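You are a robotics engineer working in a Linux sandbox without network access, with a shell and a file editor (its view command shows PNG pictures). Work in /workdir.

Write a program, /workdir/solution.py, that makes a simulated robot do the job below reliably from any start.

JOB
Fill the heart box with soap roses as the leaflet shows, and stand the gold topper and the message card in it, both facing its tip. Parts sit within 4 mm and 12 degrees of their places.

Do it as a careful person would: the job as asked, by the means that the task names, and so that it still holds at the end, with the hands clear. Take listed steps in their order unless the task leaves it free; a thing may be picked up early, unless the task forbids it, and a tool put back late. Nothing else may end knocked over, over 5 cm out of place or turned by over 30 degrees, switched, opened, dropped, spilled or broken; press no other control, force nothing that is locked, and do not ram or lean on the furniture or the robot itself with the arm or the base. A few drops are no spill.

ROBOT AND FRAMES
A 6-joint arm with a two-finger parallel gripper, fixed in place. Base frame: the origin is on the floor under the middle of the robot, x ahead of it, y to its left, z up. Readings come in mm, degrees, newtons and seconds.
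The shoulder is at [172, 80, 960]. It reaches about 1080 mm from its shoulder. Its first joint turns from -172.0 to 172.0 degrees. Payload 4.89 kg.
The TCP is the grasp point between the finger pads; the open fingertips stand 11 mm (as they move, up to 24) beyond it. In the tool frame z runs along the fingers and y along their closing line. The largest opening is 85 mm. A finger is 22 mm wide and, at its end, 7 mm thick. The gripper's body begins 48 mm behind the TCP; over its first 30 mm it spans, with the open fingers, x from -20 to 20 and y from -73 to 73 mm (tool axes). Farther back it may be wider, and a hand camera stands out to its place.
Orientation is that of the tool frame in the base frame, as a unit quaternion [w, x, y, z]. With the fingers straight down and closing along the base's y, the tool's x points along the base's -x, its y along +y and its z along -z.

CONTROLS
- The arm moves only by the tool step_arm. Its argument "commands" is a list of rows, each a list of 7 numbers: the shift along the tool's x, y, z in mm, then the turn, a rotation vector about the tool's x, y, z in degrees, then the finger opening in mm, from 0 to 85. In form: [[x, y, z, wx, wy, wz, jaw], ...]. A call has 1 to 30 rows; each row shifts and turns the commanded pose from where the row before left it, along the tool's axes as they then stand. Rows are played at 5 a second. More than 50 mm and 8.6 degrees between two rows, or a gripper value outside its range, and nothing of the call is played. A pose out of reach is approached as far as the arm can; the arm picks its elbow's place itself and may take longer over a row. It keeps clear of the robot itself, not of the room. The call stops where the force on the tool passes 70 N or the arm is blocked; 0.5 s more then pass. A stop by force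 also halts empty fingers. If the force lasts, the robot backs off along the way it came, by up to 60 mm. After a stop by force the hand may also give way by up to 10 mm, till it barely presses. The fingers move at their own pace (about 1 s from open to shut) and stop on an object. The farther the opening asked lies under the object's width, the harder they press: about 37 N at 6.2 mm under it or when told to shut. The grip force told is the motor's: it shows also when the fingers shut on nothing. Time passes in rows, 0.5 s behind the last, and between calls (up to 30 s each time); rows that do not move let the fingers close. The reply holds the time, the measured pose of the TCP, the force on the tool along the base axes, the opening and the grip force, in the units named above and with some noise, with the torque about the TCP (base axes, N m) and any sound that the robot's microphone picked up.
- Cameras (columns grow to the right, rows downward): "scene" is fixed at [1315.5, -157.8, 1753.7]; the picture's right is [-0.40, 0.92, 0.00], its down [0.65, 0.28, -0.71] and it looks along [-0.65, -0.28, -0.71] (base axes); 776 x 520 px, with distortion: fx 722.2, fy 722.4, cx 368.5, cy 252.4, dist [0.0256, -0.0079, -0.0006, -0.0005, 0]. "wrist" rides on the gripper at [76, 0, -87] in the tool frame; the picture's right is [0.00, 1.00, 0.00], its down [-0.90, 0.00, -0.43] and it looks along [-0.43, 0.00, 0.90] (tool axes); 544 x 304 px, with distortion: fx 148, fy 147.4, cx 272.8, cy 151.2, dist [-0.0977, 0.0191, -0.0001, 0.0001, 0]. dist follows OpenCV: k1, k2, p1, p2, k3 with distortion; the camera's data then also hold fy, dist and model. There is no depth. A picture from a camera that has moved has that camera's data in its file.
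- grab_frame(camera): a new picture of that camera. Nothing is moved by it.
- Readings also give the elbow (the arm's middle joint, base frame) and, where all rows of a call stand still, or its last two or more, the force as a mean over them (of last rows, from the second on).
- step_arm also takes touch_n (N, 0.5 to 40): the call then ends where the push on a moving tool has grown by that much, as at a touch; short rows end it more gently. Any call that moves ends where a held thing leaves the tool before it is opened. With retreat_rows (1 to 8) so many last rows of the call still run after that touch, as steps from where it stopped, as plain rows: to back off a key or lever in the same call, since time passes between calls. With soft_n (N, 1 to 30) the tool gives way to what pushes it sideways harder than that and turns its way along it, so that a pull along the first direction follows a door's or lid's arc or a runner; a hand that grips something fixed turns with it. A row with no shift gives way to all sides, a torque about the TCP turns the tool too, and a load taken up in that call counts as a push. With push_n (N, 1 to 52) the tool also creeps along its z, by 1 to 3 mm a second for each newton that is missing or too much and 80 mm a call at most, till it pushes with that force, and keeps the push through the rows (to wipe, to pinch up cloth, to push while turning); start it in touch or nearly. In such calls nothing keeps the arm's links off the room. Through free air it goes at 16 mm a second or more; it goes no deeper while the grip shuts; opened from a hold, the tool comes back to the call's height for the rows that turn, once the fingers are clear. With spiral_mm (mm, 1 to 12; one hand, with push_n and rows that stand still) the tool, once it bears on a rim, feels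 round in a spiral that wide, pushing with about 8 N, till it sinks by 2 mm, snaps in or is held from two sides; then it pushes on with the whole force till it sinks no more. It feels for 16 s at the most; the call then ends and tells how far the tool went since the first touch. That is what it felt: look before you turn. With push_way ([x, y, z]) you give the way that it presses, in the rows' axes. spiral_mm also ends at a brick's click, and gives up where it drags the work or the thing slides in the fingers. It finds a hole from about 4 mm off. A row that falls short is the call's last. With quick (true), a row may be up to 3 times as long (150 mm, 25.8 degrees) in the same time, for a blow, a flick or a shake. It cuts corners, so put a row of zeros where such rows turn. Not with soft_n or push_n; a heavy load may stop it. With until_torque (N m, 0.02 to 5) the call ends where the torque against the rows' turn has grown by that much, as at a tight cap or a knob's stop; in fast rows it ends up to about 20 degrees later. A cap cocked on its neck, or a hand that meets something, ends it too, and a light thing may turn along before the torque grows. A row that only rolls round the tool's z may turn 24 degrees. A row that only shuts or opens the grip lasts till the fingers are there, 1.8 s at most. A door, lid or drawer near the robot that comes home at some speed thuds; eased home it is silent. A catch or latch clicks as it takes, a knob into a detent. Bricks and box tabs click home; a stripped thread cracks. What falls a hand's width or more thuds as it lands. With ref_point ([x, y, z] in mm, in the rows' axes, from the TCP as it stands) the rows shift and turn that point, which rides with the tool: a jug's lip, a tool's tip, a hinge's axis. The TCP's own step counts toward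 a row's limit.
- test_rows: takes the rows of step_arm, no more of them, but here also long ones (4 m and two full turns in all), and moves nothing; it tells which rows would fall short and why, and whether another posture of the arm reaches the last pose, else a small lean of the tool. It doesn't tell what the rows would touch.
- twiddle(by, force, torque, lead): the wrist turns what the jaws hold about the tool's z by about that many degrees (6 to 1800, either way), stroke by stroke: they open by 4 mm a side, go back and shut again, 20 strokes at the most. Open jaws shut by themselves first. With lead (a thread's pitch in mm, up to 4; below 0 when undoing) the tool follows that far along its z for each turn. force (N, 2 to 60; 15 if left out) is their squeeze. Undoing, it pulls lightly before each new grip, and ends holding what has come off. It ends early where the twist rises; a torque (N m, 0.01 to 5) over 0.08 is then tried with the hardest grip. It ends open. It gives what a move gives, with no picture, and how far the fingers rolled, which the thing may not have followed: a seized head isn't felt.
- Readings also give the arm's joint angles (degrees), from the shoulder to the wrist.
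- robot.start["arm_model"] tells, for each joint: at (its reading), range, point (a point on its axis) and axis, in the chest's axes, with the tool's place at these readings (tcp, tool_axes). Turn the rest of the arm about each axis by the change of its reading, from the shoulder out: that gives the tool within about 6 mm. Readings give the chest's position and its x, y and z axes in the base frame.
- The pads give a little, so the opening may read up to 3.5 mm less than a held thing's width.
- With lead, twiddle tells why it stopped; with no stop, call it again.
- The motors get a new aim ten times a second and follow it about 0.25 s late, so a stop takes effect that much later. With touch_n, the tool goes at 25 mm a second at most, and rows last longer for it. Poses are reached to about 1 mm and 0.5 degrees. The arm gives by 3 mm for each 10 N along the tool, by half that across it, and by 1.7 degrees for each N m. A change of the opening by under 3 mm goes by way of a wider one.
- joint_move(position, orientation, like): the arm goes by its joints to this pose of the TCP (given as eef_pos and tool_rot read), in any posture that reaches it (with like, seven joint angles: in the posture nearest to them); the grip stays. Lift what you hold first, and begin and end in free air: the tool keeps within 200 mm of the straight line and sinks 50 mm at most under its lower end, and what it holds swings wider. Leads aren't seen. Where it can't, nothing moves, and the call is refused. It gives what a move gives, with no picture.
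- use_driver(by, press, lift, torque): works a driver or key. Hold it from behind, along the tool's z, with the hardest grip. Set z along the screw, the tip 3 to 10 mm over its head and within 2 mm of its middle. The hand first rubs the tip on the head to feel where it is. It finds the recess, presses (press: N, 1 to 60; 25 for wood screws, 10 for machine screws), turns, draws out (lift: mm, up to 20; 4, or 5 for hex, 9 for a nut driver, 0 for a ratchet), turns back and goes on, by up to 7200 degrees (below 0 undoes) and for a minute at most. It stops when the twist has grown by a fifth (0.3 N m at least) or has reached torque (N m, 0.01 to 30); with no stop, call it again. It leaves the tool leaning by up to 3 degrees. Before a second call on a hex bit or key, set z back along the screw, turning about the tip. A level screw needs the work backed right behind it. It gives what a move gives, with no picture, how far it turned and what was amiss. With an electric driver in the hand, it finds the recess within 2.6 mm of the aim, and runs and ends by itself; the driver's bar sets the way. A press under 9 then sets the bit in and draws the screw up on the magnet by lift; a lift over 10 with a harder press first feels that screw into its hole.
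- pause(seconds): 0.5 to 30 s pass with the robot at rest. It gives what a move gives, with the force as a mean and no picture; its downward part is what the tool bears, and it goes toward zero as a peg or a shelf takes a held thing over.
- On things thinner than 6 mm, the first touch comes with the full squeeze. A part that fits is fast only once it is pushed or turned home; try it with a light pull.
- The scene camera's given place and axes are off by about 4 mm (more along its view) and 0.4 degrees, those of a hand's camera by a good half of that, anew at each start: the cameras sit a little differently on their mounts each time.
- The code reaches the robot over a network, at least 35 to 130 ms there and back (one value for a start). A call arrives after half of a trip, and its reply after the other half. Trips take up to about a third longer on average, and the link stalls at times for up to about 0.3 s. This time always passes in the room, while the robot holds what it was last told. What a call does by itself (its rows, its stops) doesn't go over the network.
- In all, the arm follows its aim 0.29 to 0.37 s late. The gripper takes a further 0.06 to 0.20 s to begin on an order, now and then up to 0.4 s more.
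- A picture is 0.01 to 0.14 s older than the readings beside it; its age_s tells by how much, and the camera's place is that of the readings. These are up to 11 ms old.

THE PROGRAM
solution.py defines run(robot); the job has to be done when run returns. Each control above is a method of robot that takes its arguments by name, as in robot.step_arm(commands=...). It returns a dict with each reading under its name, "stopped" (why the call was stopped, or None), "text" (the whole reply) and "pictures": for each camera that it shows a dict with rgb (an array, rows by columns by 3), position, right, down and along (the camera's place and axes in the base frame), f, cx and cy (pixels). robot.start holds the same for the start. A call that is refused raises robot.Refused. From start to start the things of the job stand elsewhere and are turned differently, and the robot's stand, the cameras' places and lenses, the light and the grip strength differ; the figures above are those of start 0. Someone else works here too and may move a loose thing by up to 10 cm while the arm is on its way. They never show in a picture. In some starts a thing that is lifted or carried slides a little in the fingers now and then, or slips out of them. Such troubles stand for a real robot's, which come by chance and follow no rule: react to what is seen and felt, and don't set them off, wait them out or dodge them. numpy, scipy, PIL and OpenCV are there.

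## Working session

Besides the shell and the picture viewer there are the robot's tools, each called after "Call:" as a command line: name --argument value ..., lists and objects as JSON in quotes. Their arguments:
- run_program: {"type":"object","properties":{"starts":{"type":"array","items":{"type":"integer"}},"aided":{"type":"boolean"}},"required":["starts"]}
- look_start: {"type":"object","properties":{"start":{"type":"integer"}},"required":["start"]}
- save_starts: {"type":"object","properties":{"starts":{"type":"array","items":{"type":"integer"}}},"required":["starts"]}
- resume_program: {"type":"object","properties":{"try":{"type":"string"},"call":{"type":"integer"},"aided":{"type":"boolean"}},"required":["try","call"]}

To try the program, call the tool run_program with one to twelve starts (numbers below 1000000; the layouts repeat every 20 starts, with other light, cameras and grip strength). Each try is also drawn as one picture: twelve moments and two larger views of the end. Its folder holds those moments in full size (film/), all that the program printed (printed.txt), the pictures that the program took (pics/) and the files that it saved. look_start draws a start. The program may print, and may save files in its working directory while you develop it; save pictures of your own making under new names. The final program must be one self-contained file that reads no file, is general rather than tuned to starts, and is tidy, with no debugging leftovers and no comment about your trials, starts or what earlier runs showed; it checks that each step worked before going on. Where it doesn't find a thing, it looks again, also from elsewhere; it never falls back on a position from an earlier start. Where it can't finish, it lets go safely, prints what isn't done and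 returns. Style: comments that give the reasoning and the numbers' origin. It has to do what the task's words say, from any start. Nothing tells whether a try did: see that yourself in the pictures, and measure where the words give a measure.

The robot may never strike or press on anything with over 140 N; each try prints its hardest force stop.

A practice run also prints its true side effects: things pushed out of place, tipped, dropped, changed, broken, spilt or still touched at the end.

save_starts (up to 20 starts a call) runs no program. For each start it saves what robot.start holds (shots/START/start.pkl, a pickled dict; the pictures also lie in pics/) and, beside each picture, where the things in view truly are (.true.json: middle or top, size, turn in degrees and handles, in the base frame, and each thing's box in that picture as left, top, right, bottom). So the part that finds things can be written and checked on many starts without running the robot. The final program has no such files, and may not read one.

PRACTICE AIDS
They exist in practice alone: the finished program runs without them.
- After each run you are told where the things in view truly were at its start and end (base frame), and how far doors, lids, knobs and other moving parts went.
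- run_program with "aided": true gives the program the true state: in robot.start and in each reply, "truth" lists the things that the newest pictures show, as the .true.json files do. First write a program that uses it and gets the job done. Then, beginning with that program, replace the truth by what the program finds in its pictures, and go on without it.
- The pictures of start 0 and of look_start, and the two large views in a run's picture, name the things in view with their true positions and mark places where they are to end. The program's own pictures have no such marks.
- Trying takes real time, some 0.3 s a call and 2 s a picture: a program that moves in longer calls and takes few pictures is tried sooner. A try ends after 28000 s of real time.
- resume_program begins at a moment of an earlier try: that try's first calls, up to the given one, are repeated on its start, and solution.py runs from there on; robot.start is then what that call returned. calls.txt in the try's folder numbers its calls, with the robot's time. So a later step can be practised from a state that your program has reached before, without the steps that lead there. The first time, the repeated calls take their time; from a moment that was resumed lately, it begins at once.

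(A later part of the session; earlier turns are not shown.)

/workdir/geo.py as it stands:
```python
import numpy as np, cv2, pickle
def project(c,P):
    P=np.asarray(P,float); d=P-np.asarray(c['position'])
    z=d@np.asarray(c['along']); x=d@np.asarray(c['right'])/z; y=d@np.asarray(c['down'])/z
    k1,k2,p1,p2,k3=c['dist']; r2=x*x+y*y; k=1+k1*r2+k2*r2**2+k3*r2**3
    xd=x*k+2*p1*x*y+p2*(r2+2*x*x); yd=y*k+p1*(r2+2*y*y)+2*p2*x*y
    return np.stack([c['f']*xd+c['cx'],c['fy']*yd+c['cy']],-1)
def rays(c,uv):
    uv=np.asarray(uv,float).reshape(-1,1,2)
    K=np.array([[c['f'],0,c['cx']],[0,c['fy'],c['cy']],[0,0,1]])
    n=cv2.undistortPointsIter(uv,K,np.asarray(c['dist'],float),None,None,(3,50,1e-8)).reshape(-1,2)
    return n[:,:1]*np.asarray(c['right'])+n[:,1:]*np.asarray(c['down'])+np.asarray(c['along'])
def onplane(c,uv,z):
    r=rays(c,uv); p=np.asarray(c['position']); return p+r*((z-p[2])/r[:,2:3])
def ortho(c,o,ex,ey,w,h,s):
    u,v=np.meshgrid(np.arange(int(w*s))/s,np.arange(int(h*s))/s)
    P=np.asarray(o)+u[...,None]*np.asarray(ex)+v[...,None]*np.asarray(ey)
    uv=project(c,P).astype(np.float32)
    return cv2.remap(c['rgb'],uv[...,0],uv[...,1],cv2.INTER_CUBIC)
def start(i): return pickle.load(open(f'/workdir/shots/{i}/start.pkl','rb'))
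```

View /workdir/v/o.png

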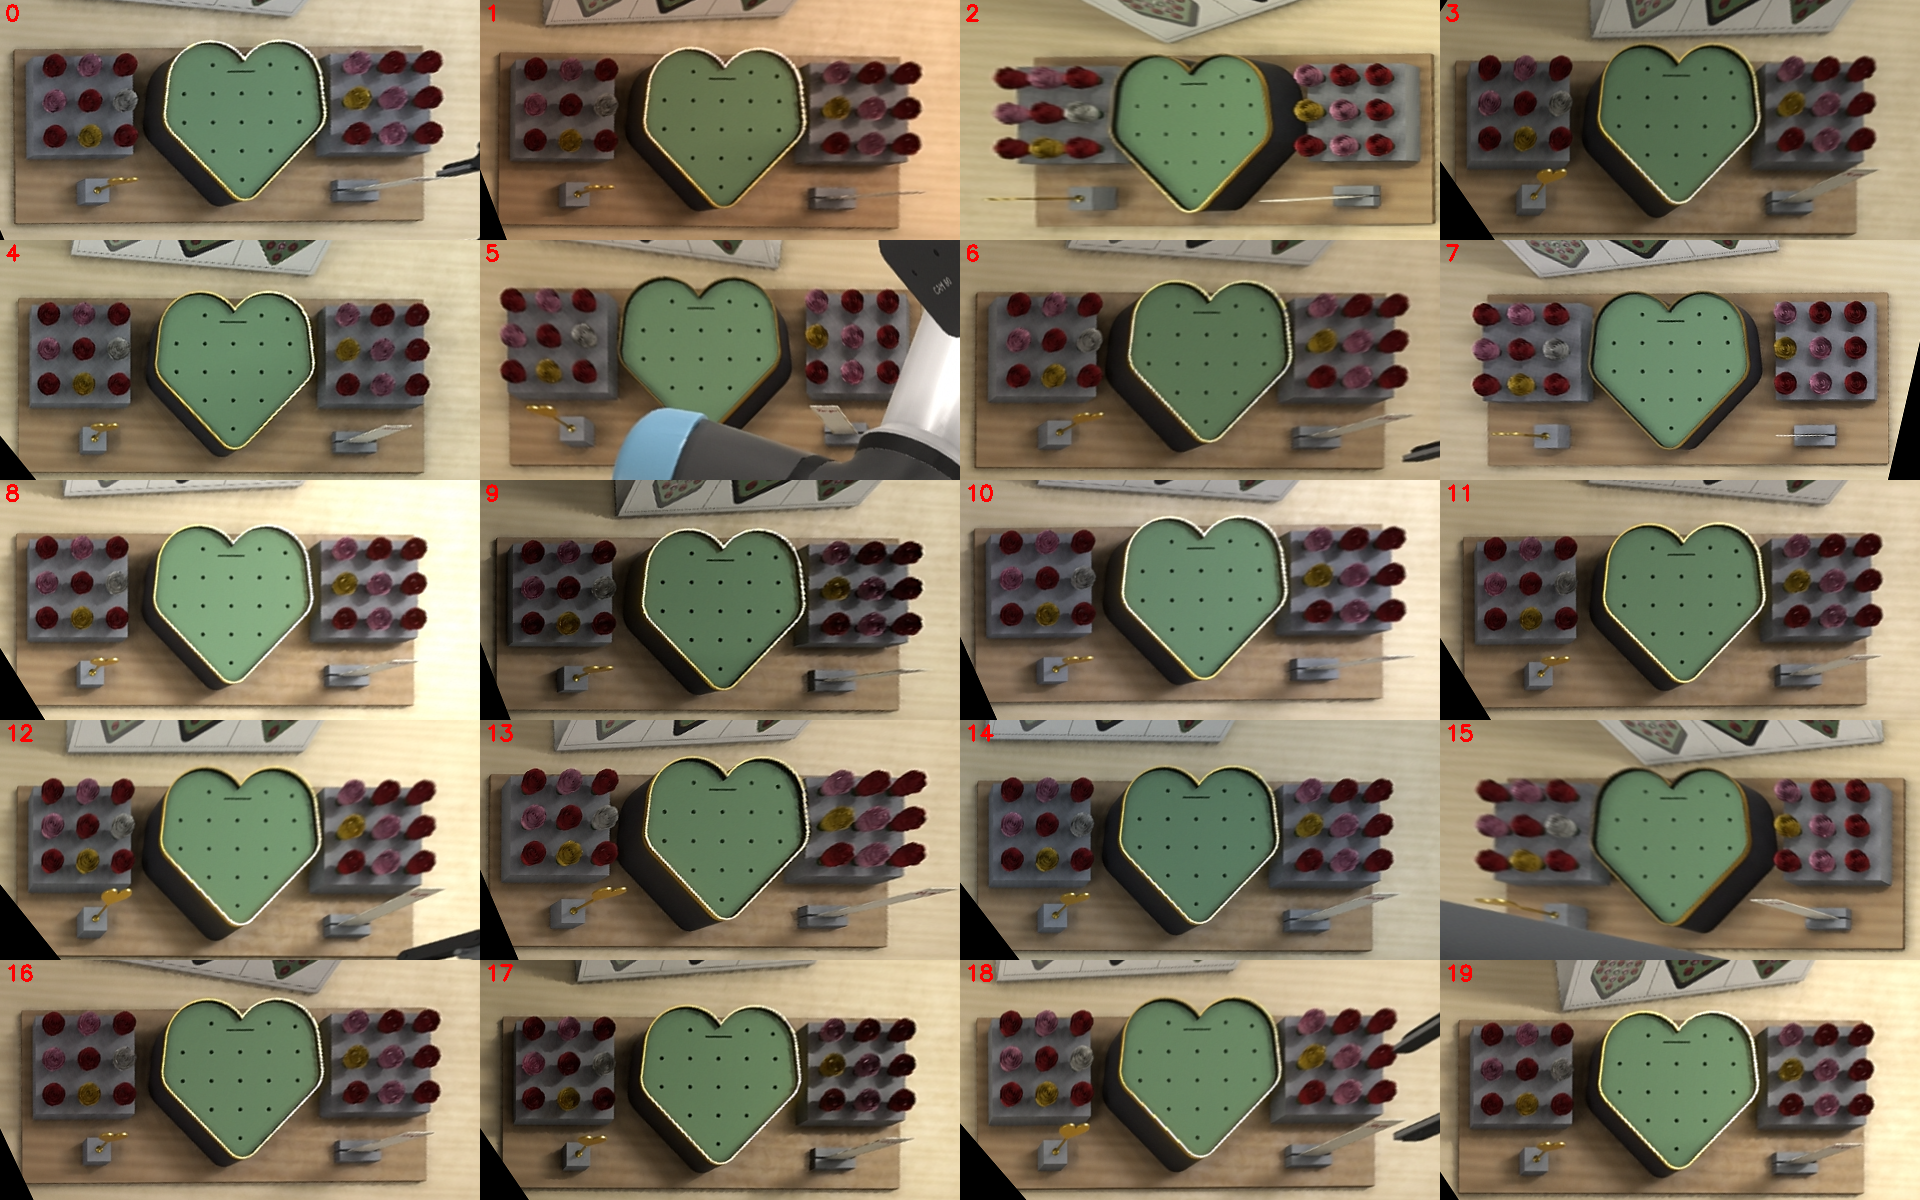

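View /workdir/runs/002_start12/pics/000_scene.png

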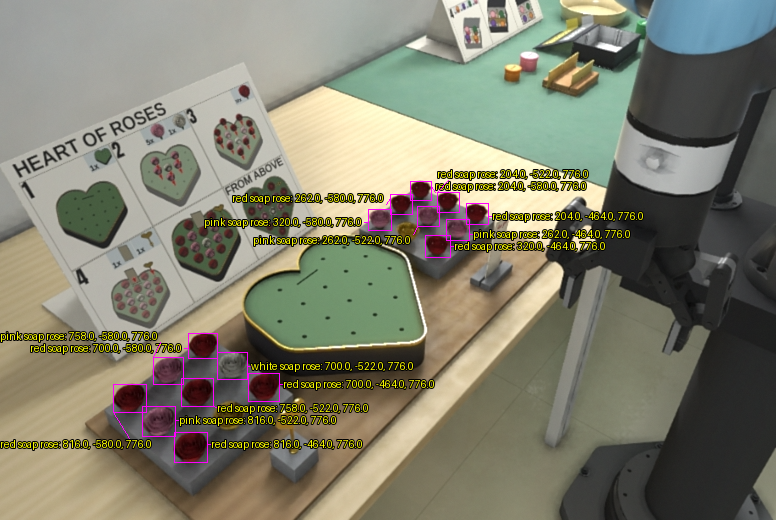

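```bash
cd /workdir; python3 -c "
from geo import *
for i in range(20):
    s=start(i); m=s['arm_model']; print(i,s['chest position'],m['point'][0],m['range'][0],s['gripper_width'])
c=start(4)['pictures']['scene']
src=np.float32([[86,226],[279,104],[336,230],[176,356]]); dst=np.float32([[0,0],[1400,0],[1400,1000],[0,1000]])
cv2.imwrite('v/l.png',cv2.warpPerspective(c['rgb'][:,:,::-1],cv2.getPerspectiveTransform(src,dst),(1400,1000),flags=cv2.INTER_CUBIC))
"
cat > lib.py <<'E'
import numpy as np, cv2, pickle
from scipy.spatial.transform import Rotation as Rot
def pose(r):
    q=r['tool_rot']; return np.array(r['eef_pos'],float), Rot.from_quat([q[1],q[2],q[3],q[0]]).as_matrix()
def down(yaw,lean=0):
    a=np.radians(yaw); x=np.array([np.cos(a),np.sin(a),0]); z=np.array([0,0,-1.]); R=np.stack([x,np.cross(z,x),z],1)
    return R@Rot.from_rotvec([0,-np.radians(lean),0]).as_matrix()
class Arm:
    def __init__(s,robot):
        s.robot=robot; s.r=robot.start; s.p,s.R=pose(s.r); s.jaw=85; s.n=0
    def rows(s,p,R,jaw,step=45,p0=None,R0=None):
        p0=s.p if p0 is None else p0; R0=s.R if R0 is None else R0
        w=Rot.from_matrix(R0.T@R).as_rotvec(); d=np.asarray(p)-p0
        n=max(1,int(np.ceil(max(np.linalg.norm(d)/step,np.degrees(np.linalg.norm(w))/8))))
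        out=[]
        for k in range(n):
            Rk=R0@Rot.from_rotvec(w*k/n).as_matrix()
            out.append([*map(float,Rk.T@d/n),*map(float,np.degrees(w/n)),float(jaw)])
        return out
    def go(s,p=None,R=None,jaw=None,step=45,still=0,**kw):
        p=s.p if p is None else np.asarray(p,float); R=s.R if R is None else R; s.jaw=s.jaw if jaw is None else jaw
        rows=s.rows(p,R,s.jaw,step)+[[0,0,0,0,0,0,float(s.jaw)]]*still
        for k in range(0,len(rows),30):
            s.r=s.robot.step_arm(commands=rows[k:k+30],**kw)
            if s.r['stopped']: break
        pm,Rm=pose(s.r)
        print('go t=%.1f'%s.r['time_s'],p.round(1),'err',(pm-p).round(2),np.degrees(Rot.from_matrix(Rm@R.T).as_rotvec()).round(2),'w',s.r['gripper_width'],s.r['grip_force'],'F',s.r['ft_force'],s.r['torque'],s.r['stopped'],list(s.r.get('pictures',{})))
        if s.r['stopped']: s.p,s.R=pm,Rm; print(s.r['text'])
        else: s.p,s.R=p,R
        return s.r
    def snap(s,name,cam='wrist'):
        r=s.robot.grab_frame(camera=cam); c=dict(r['pictures'][cam]); c['tcp']=pose(r if 'eef_pos' in r else s.r)
        pickle.dump(c,open(f'{name}.pkl','wb')); return c
E
cat lib.py > solution.py; cat >> solution.py <<'E'
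def run(robot):
    a=Arm(robot)
    print(robot.start.get('truth'))
    r=a.go([510,-450,1020],down(135)); print(r['text']); print(r.keys())
    r=robot.grab_frame(camera='wrist'); print(r['text'], r.keys())
    a.snap('high')
    for k,(y,l) in enumerate([(135,0),(90,0),(45,0),(180,0)]):
        a.go([510,-510,900],down(y,l)); a.snap(f'box{k}')
    a.go([510,-510,860],down(90)); a.snap('boxlow')
    a.go([510,-640,1000],down(90,20)); a.snap('leaf')
    a.go([700,-480,920],down(135)); a.snap('rackA')
    a.go([700,-464,830],down(135)); a.snap('rackA2')
    a.go([700,-464,920],down(135)); 
    a.go([740,-330,900],down(90,20)); a.snap('top1')
    a.go([740,-340,860],down(90,35)); a.snap('top2')
    a.go([740,-330,920],down(90,20));
    a.go([310,-330,920],down(90,20)); a.snap('card1')
    a.go([310,-330,860],down(90,35)); a.snap('card2')
    a.go([310,-330,950],down(90,0));
    a.go([262,-500,920],down(135)); a.snap('rackB')
    a.snap('scene','scene')
E
```

```text
0 [-0.1, 0.0, 960.2] [60.0, 0.0, 0.0] [-170.0, 170.0] 85.1
1 [-0.0, 0.2, 959.9] [60.0, 0.0, 0.0] [-170.0, 170.0] 85.2
2 [0.0, 0.1, 960.0] [60.0, 0.0, 0.0] [-170.0, 170.0] 85.1
3 [-0.1, 0.1, 959.9] [60.0, 0.0, 0.0] [-170.0, 170.0] 85.2
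4 [0.0, -0.0, 960.0] [60.0, 0.0, 0.0] [-170.0, 170.0] 85.4
5 [-0.0, -0.0, 960.0] [60.0, 0.0, 0.0] [-170.0, 170.0] 85.5
6 [0.1, -0.1, 960.0] [60.0, 0.0, 0.0] [-170.0, 170.0] 85.2
7 [-0.2, -0.1, 960.1] [60.0, 0.0, 0.0] [-170.0, 170.0] 85.1
8 [-0.0, 0.0, 959.9] [60.0, 0.0, 0.0] [-170.0, 170.0] 85.3
9 [-0.1, -0.1, 959.9] [60.0, 0.0, 0.0] [-170.0, 170.0] 85.4
10 [-0.1, 0.1, 959.9] [60.0, 0.0, 0.0] [-170.0, 170.0] 85.4
11 [0.2, -0.1, 960.0] [60.0, 0.0, 0.0] [-170.0, 170.0] 85.2
12 [-0.0, -0.0, 960.0] [60.0, 0.0, 0.0] [-170.0, 170.0] 85.1
13 [0.1, -0.0, 960.0] [60.0, 0.0, 0.0] [-170.0, 170.0] 85.3
14 [-0.0, 0.1, 960.0] [60.0, 0.0, 0.0] [-170.0, 170.0] 85.3
15 [-0.0, 0.1, 960.1] [60.0, 0.0, 0.0] [-170.0, 170.0] 85.1
16 [-0.1, -0.1, 959.8] [60.0, 0.0, 0.0] [-170.0, 170.0] 85.3
17 [0.0, 0.1, 960.1] [60.0, 0.0, 0.0] [-170.0, 170.0] 85.2
18 [-0.0, 0.0, 960.1] [60.0, 0.0, 0.0] [-170.0, 170.0] 85.0
19 [0.1, -0.1, 960.1] [60.0, 0.0, 0.0] [-170.0, 170.0] 85.3
```

View /workdir/v/l.png

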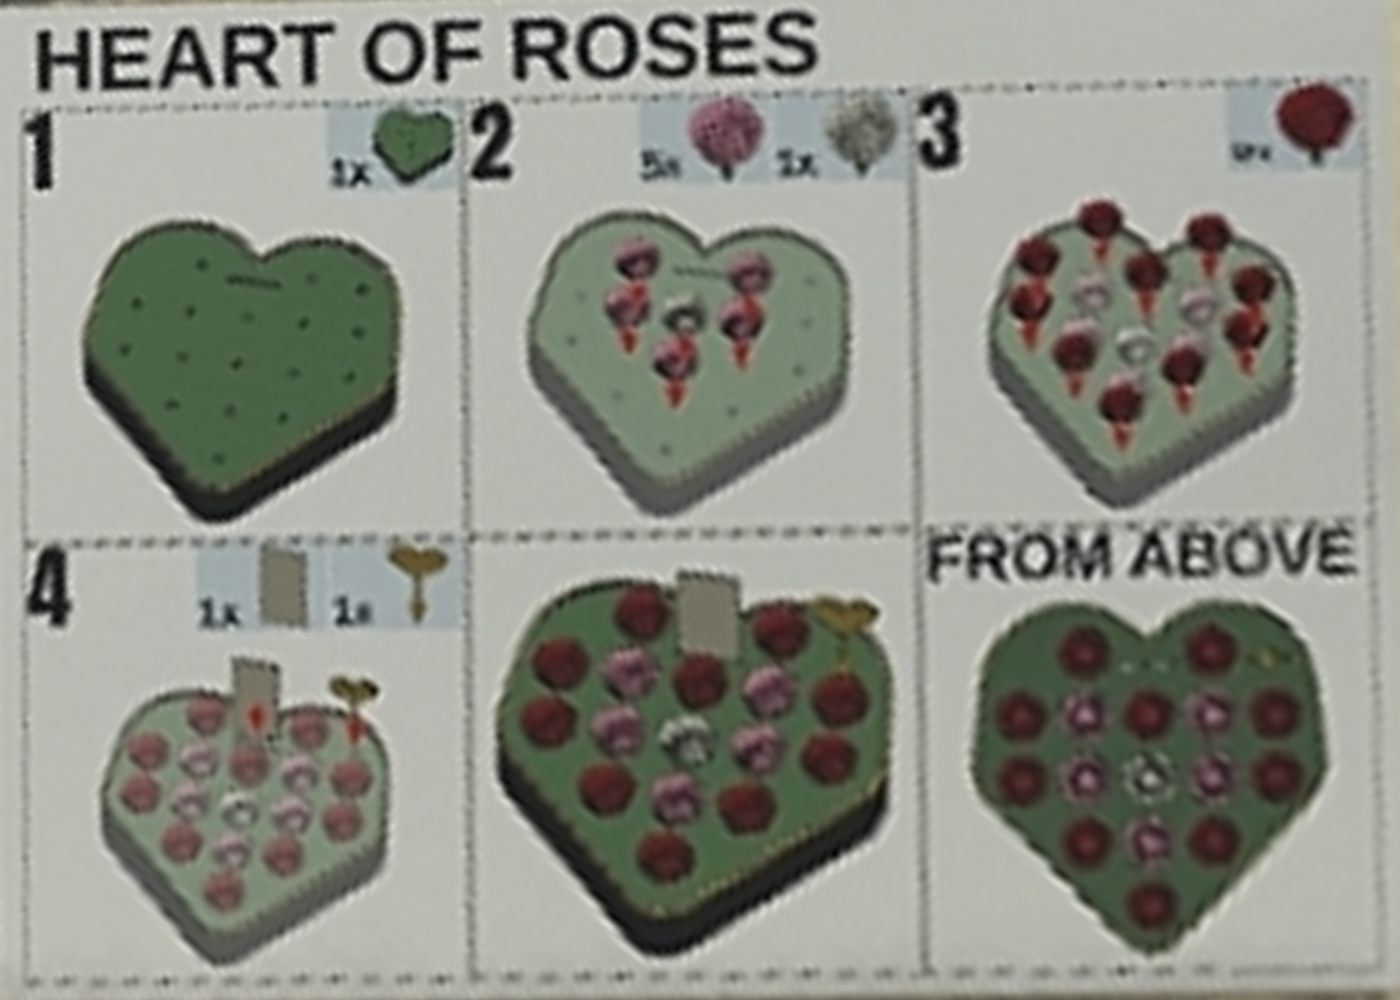

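```bash
cd /workdir; sed -i 's/\[510,-640,1000\]/[510,-600,1000]/' solution.py
```

```text
(no output)
```

Call:
run_program --starts '[0]' --aided true

```text
start 0: the program ran to its end; ended at 35 s after 33 calls; force stops 0; side effects: none; picture: runs/003_start0/film.png
truly, at the start (base frame, mm): red soap rose middle [700.0, -580.0, 776.0], turned 180.0 degrees; red soap rose middle [816.0, -580.0, 776.0], turned 180.0 degrees; red soap rose middle [758.0, -522.0, 776.0], turned 180.0 degrees; pink soap rose middle [758.0, -580.0, 776.0], turned 180.0 degrees; red soap rose middle [700.0, -464.0, 776.0], turned 180.0 degrees; pink soap rose middle [816.0, -522.0, 776.0], turned 180.0 degrees; red soap rose middle [816.0, -464.0, 776.0], turned 180.0 degrees; red soap rose middle [262.0, -580.0, 776.0], turned 180.0 degrees; pink soap rose middle [320.0, -580.0, 776.0], turned 180.0 degrees; white soap rose middle [700.0, -522.0, 776.0], turned 180.0 degrees; pink soap rose middle [262.0, -522.0, 776.0], turned 180.0 degrees; red soap rose middle [204.0, -580.0, 776.0], turned 180.0 degrees; red soap rose middle [204.0, -522.0, 776.0], turned 180.0 degrees; pink soap rose middle [262.0, -464.0, 776.0], turned 180.0 degrees; red soap rose middle [320.0, -464.0, 776.0], turned 180.0 degrees; red soap rose middle [204.0, -464.0, 776.0], turned 180.0 degrees
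truly, at the end (base frame, mm): red soap rose middle [700.0, -580.0, 776.0], turned 180.0 degrees; red soap rose middle [816.0, -580.0, 776.0], turned 180.0 degrees; red soap rose middle [758.0, -522.0, 776.0], turned 180.0 degrees; pink soap rose middle [758.0, -580.0, 776.0], turned 180.0 degrees; red soap rose middle [700.0, -464.0, 776.0], turned 180.0 degrees; pink soap rose middle [816.0, -522.0, 776.0], turned 180.0 degrees; red soap rose middle [816.0, -464.0, 776.0], turned 180.0 degrees; red soap rose middle [262.0, -580.0, 776.0], turned 180.0 degrees; pink soap rose middle [320.0, -580.0, 776.0], turned 180.0 degrees; white soap rose middle [700.0, -522.0, 776.0], turned 180.0 degrees; pink soap rose middle [262.0, -522.0, 776.0], turned 180.0 degrees; red soap rose middle [204.0, -580.0, 776.0], turned 180.0 degrees; red soap rose middle [204.0, -522.0, 776.0], turned 180.0 degrees; pink soap rose middle [262.0, -464.0, 776.0], turned 180.0 degrees; red soap rose middle [320.0, -464.0, 776.0], turned 180.0 degrees; red soap rose middle [204.0, -464.0, 776.0], turned 180.0 degrees
the tool's z of: [180.0, -160.0]
chest position: [-0.1, -0.1, 960.2]
chest axes: [[1.0, -0.0001, 0.0], [0.0001, 1.0, 0.0001], [0.0, -0.0001, 1.0]]
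dict_keys(['stopped', 'text', 'time_s', 'eef_pos', 'tool_rot', 'ft_force', 'torque', 'gripper_width', 'grip_force', 'joint angles', 'elbow', "joints allow a turn about the tool's z of", 'chest position', 'chest axes', 'truth', 'pictures'])
taken dict_keys(['stopped', 'text', 'taken', 'truth', 'pictures'])
go t=3.6 [ 510. -510.  900.] err [-0.9  1.3  1.9] [ 0.11 -0.04 -0.03] w 85.1 0.2 F [0.2, -0.3, 0.9] [-0.02, 0.03, 0.01] None []
go t=5.6 [ 510. -510.  900.] err [-0.2  0.3  0.2] [-0.08  0.08  0.16] w 85.1 0.0 F [-0.6, 0.4, -0.8] [-0.03, -0.02, 0.02] None []
go t=7.7 [ 510. -510.  900.] err [-0.1  0.1  0.3] [-0.09  0.21  0.03] w 85.1 0.0 F [0.6, 0.0, 0.4] [-0.02, 0.01, -0.02] None []
go t=11.9 [ 510. -510.  900.] err [-0.1 -0.2 -0.2] [-0.   -0.23  0.11] w 85.1 0.1 F [-0.2, -0.4, -0.3] [0.02, 0.0, 0.03] None []
go t=15.2 [ 510. -510.  860.] err [ 0.7 -0.2  0. ] [ 0.    0.   -0.16] w 85.1 0.2 F [-0.1, 0.3, 0.6] [-0.03, -0.02, 0.01] None []
go t=16.8 [ 510. -600. 1000.] err [ 1.  -1.5 -2.5] [ 0.13 -0.01 -0.08] w 85.1 0.0 F [0.0, 0.2, 0.2] [0.05, -0.01, 0.0] None []
go t=19.1 [ 700. -480.  920.] err [ 1.6 -0.5  0.1] [ 0.13  0.32 -0.03] w 85.1 0.0 F [1.2, -0.3, 0.0] [0.01, 0.02, 0.0] None []
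go t=20.6 [ 700. -464.  830.] err [-1.2 -0.9 -1.1] [ 0.09  0.21 -0.03] w 85.1 0.1 F [0.5, 0.7, -0.4] [-0.02, -0.02, 0.02] None []
go t=21.8 [ 700. -464.  920.] err [-0.8  0.2 -0.3] [-0.11  0.04 -0.03] w 85.1 0.1 F [-0.6, 0.3, -1.1] [0.03, 0.03, -0.01] None []
go t=24.0 [ 740. -330.  900.] err [0.  2.  0.6] [-0.03 -0.01 -0.08] w 85.1 0.0 F [-0.2, 0.1, 0.0] [0.02, 0.01, -0.01] None []
go t=25.2 [ 740. -340.  860.] err [0.9 3.1 0. ] [ 0.2   0.08 -0.02] w 85.1 0.0 F [-0.4, 0.1, 0.3] [-0.03, -0.02, 0.01] None []
go t=26.5 [ 740. -330.  920.] err [ 0.8  1.7 -1.1] [-0.11  0.09  0.07] w 85.1 0.1 F [0.9, 0.3, 0.5] [0.01, 0.01, 0.0] None []
go t=29.2 [ 310. -330.  920.] err [-1.2  1.1 -0.8] [ 0.04 -0.21  0.2 ] w 85.1 0.0 F [-0.3, -0.9, 0.4] [-0.03, -0.04, 0.04] None []
go t=30.5 [ 310. -330.  860.] err [ 0.5 -0.5  0.6] [-0.08  0.    0.  ] w 85.1 0.0 F [0.0, 0.4, 0.3] [-0.03, 0.0, 0.01] None []
go t=32.4 [ 310. -330.  950.] err [-0.1  0.   0.3] [-0.24  0.08  0.16] w 85.1 0.0 F [-0.2, 0.1, 0.6] [0.0, -0.01, -0.01] None []
go t=34.4 [ 262. -500.  920.] err [2.3 1.2 0.1] [0.   0.   0.08] w 85.1 0.1 F [-0.1, 0.3, -0.4] [0.0, 0.0, 0.02] None []
```

```bash
cd /workdir; ls runs/003_start0 runs/003_start0/pics; head -c 1500 runs/003_start0/calls.txt; grep -v "^\[{" runs/003_start0/printed.txt | head -20 | cut -c1-300; cat > mont.py <<'E'
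import sys,pickle,cv2,numpy as np
out,sc,cols=sys.argv[1],float(sys.argv[2]),int(sys.argv[3]); ims=[]
for f in sys.argv[4:]:
    im=pickle.load(open(f,'rb'))['rgb'][:,:,::-1] if f.endswith('pkl') else cv2.imread(f)
    im=cv2.resize(im,None,fx=sc,fy=sc,interpolation=cv2.INTER_CUBIC if sc>1 else cv2.INTER_AREA)
    cv2.putText(im,'/'.join(f.split('/')[-3:])[-40:],(5,18),0,.55,(0,255,255),1); ims.append(im)
h,w=ims[0].shape[:2]; ims=[cv2.resize(i,(w,h)) for i in ims]
while len(ims)%cols: ims.append(ims[0]*0)
cv2.imwrite(out,np.vstack([np.hstack(ims[k:k+cols]) for k in range(0,len(ims),cols)]))
E
R=runs/003_start0; python3 mont.py v/a.png 1.8 2 $R/high.pkl $R/box0.pkl $R/boxlow.pkl $R/leaf.pkl $R/rackA.pkl $R/rackA2.pkl;  python3 mont.py v/b.png 1.8 2 $R/top1.pkl $R/top2.pkl $R/card1.pkl $R/card2.pkl $R/rackB.pkl $R/box3.pkl
```

```text
runs/003_start0:
box0.pkl
box1.pkl
box2.pkl
box3.pkl
boxlow.pkl
calls.txt
card1.pkl
card2.pkl
film
film.png
high.pkl
leaf.pkl
pics
printed.txt
rackA.pkl
rackA2.pkl
rackB.pkl
scene.pkl
solution.py
top1.pkl
top2.pkl

runs/003_start0/pics:
000_scene.json
000_scene.png
000_wrist.json
000_wrist.png
002_wrist.json
002_wrist.png
003_wrist.json
003_wrist.png
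005_wrist.json
005_wrist.png
008_wrist.json
008_wrist.png
010_wrist.json
010_wrist.png
013_wrist.json
013_wrist.png
015_wrist.json
015_wrist.png
017_wrist.json
017_wrist.png
020_wrist.json
020_wrist.png
022_wrist.json
022_wrist.png
025_wrist.json
025_wrist.png
028_wrist.json
028_wrist.png
031_wrist.json
031_wrist.png
034_wrist.json
034_wrist.png
037_wrist.json
037_wrist.png
038_scene.json
038_scene.png
1 2.0 s step_arm
2 2.1 s grab_frame
3 2.2 s grab_frame
4 3.6 s step_arm
5 3.7 s grab_frame
6 5.6 s step_arm
7 5.7 s grab_frame
8 7.7 s step_arm
9 7.8 s grab_frame
10 11.9 s step_arm
11 12.0 s grab_frame
12 15.2 s step_arm
13 15.3 s grab_frame
14 16.8 s step_arm
15 16.9 s grab_frame
16 19.1 s step_arm
17 19.2 s grab_frame
18 20.6 s step_arm
19 20.7 s grab_frame
20 21.8 s step_arm
21 24.0 s step_arm
22 24.1 s grab_frame
23 25.2 s step_arm
24 25.3 s grab_frame
25 26.5 s step_arm
26 29.2 s step_arm
27 29.3 s grab_frame
28 30.5 s step_arm
29 30.6 s grab_frame
30 32.4 s step_arm
31 34.4 s step_arm
32 34.5 s grab_frame
33 34.6 s grab_frame
go t=2.0 [ 510. -450. 1020.] err [ 1.4 -1.7  2.1] [ 0.11 -0.04 -0.03] w 85.1 0.1 F [-0.7, -0.2, 0.4] [0.01, -0.03, 0.03] None []
time_s: 2.0
eef_pos: [511.4, -451.7, 1022.1]
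tool_rot: [0.0, 0.383, 0.924, 0.001]
ft_force: [-0.7, -0.2, 0.4]
torque: [0.01, -0.03, 0.03]
gripper_width: 85.1
grip_force: 0.1
joint angles: [-57.2, 19.8, 0.0, 84.3, 104.1, 89.9, -12.1]
elbow: [144.0, -116.3, 1361.1]
joints allow a turn about the tool's z of: [180.0, -160.0]
chest position: [-0.1, -0.1, 960.2]
chest axes: [[1.0, -0.0001, 0.0], [0.0001, 1.0, 0.0001], [0.0, -0.0001, 1.0]]
dict_keys(['stopped', 'text', 'time_s', 'eef_pos', 'tool_rot', 'ft_force', 'torque', 'gripper_width', 'grip_force', 'joint angles', 'elbow', "joints allow a turn about the tool's z of", 'chest position', 'chest axes', 'truth', 'pictures'])
taken dict_keys(['stopped', 'text', 'taken', 'truth', 'pictures'])
go t=3.6 [ 510. -510.  900.] err [-0.9  1.3  1.9] [ 0.11 -0.04 -0.03] w 85.1 0.2 F [0.2, -0.3, 0.9] [-0.02, 0.03, 0.01] None []
go t=5.6 [ 510. -510.  900.] err [-0.2  0.3  0.2] [-0.08  0.08  0.16] w 85.1 0.0 F [-0.6, 0.4, -0.8] [-0.03, -0.02, 0.02] None []
go t=7.7 [ 510. -510.  900.] err [-0.1  0.1  0.3] [-0.09  0.21  0.03] w 85.1 0.0 F [0.6, 0.0, 0.4] [-0.02, 0.01, -0.02] None []
go t=11.9 [ 510. -510.  900.] err [-0.1 -0.2 -0.2] [-0.   -0.23  0.11] w 85.1 0.1 F [-0.2, -0.4, -0.3] [0.02, 0.0, 0.03] None []
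go t=15.2 [ 510. -510.  860.] err [ 0.7 -0.2  0. ] [ 0.    0.   -0.16] w 85.1 0.2 F [-0.1, 0.3, 0.6] [-0.03, -0.02, 0.01] None []
```

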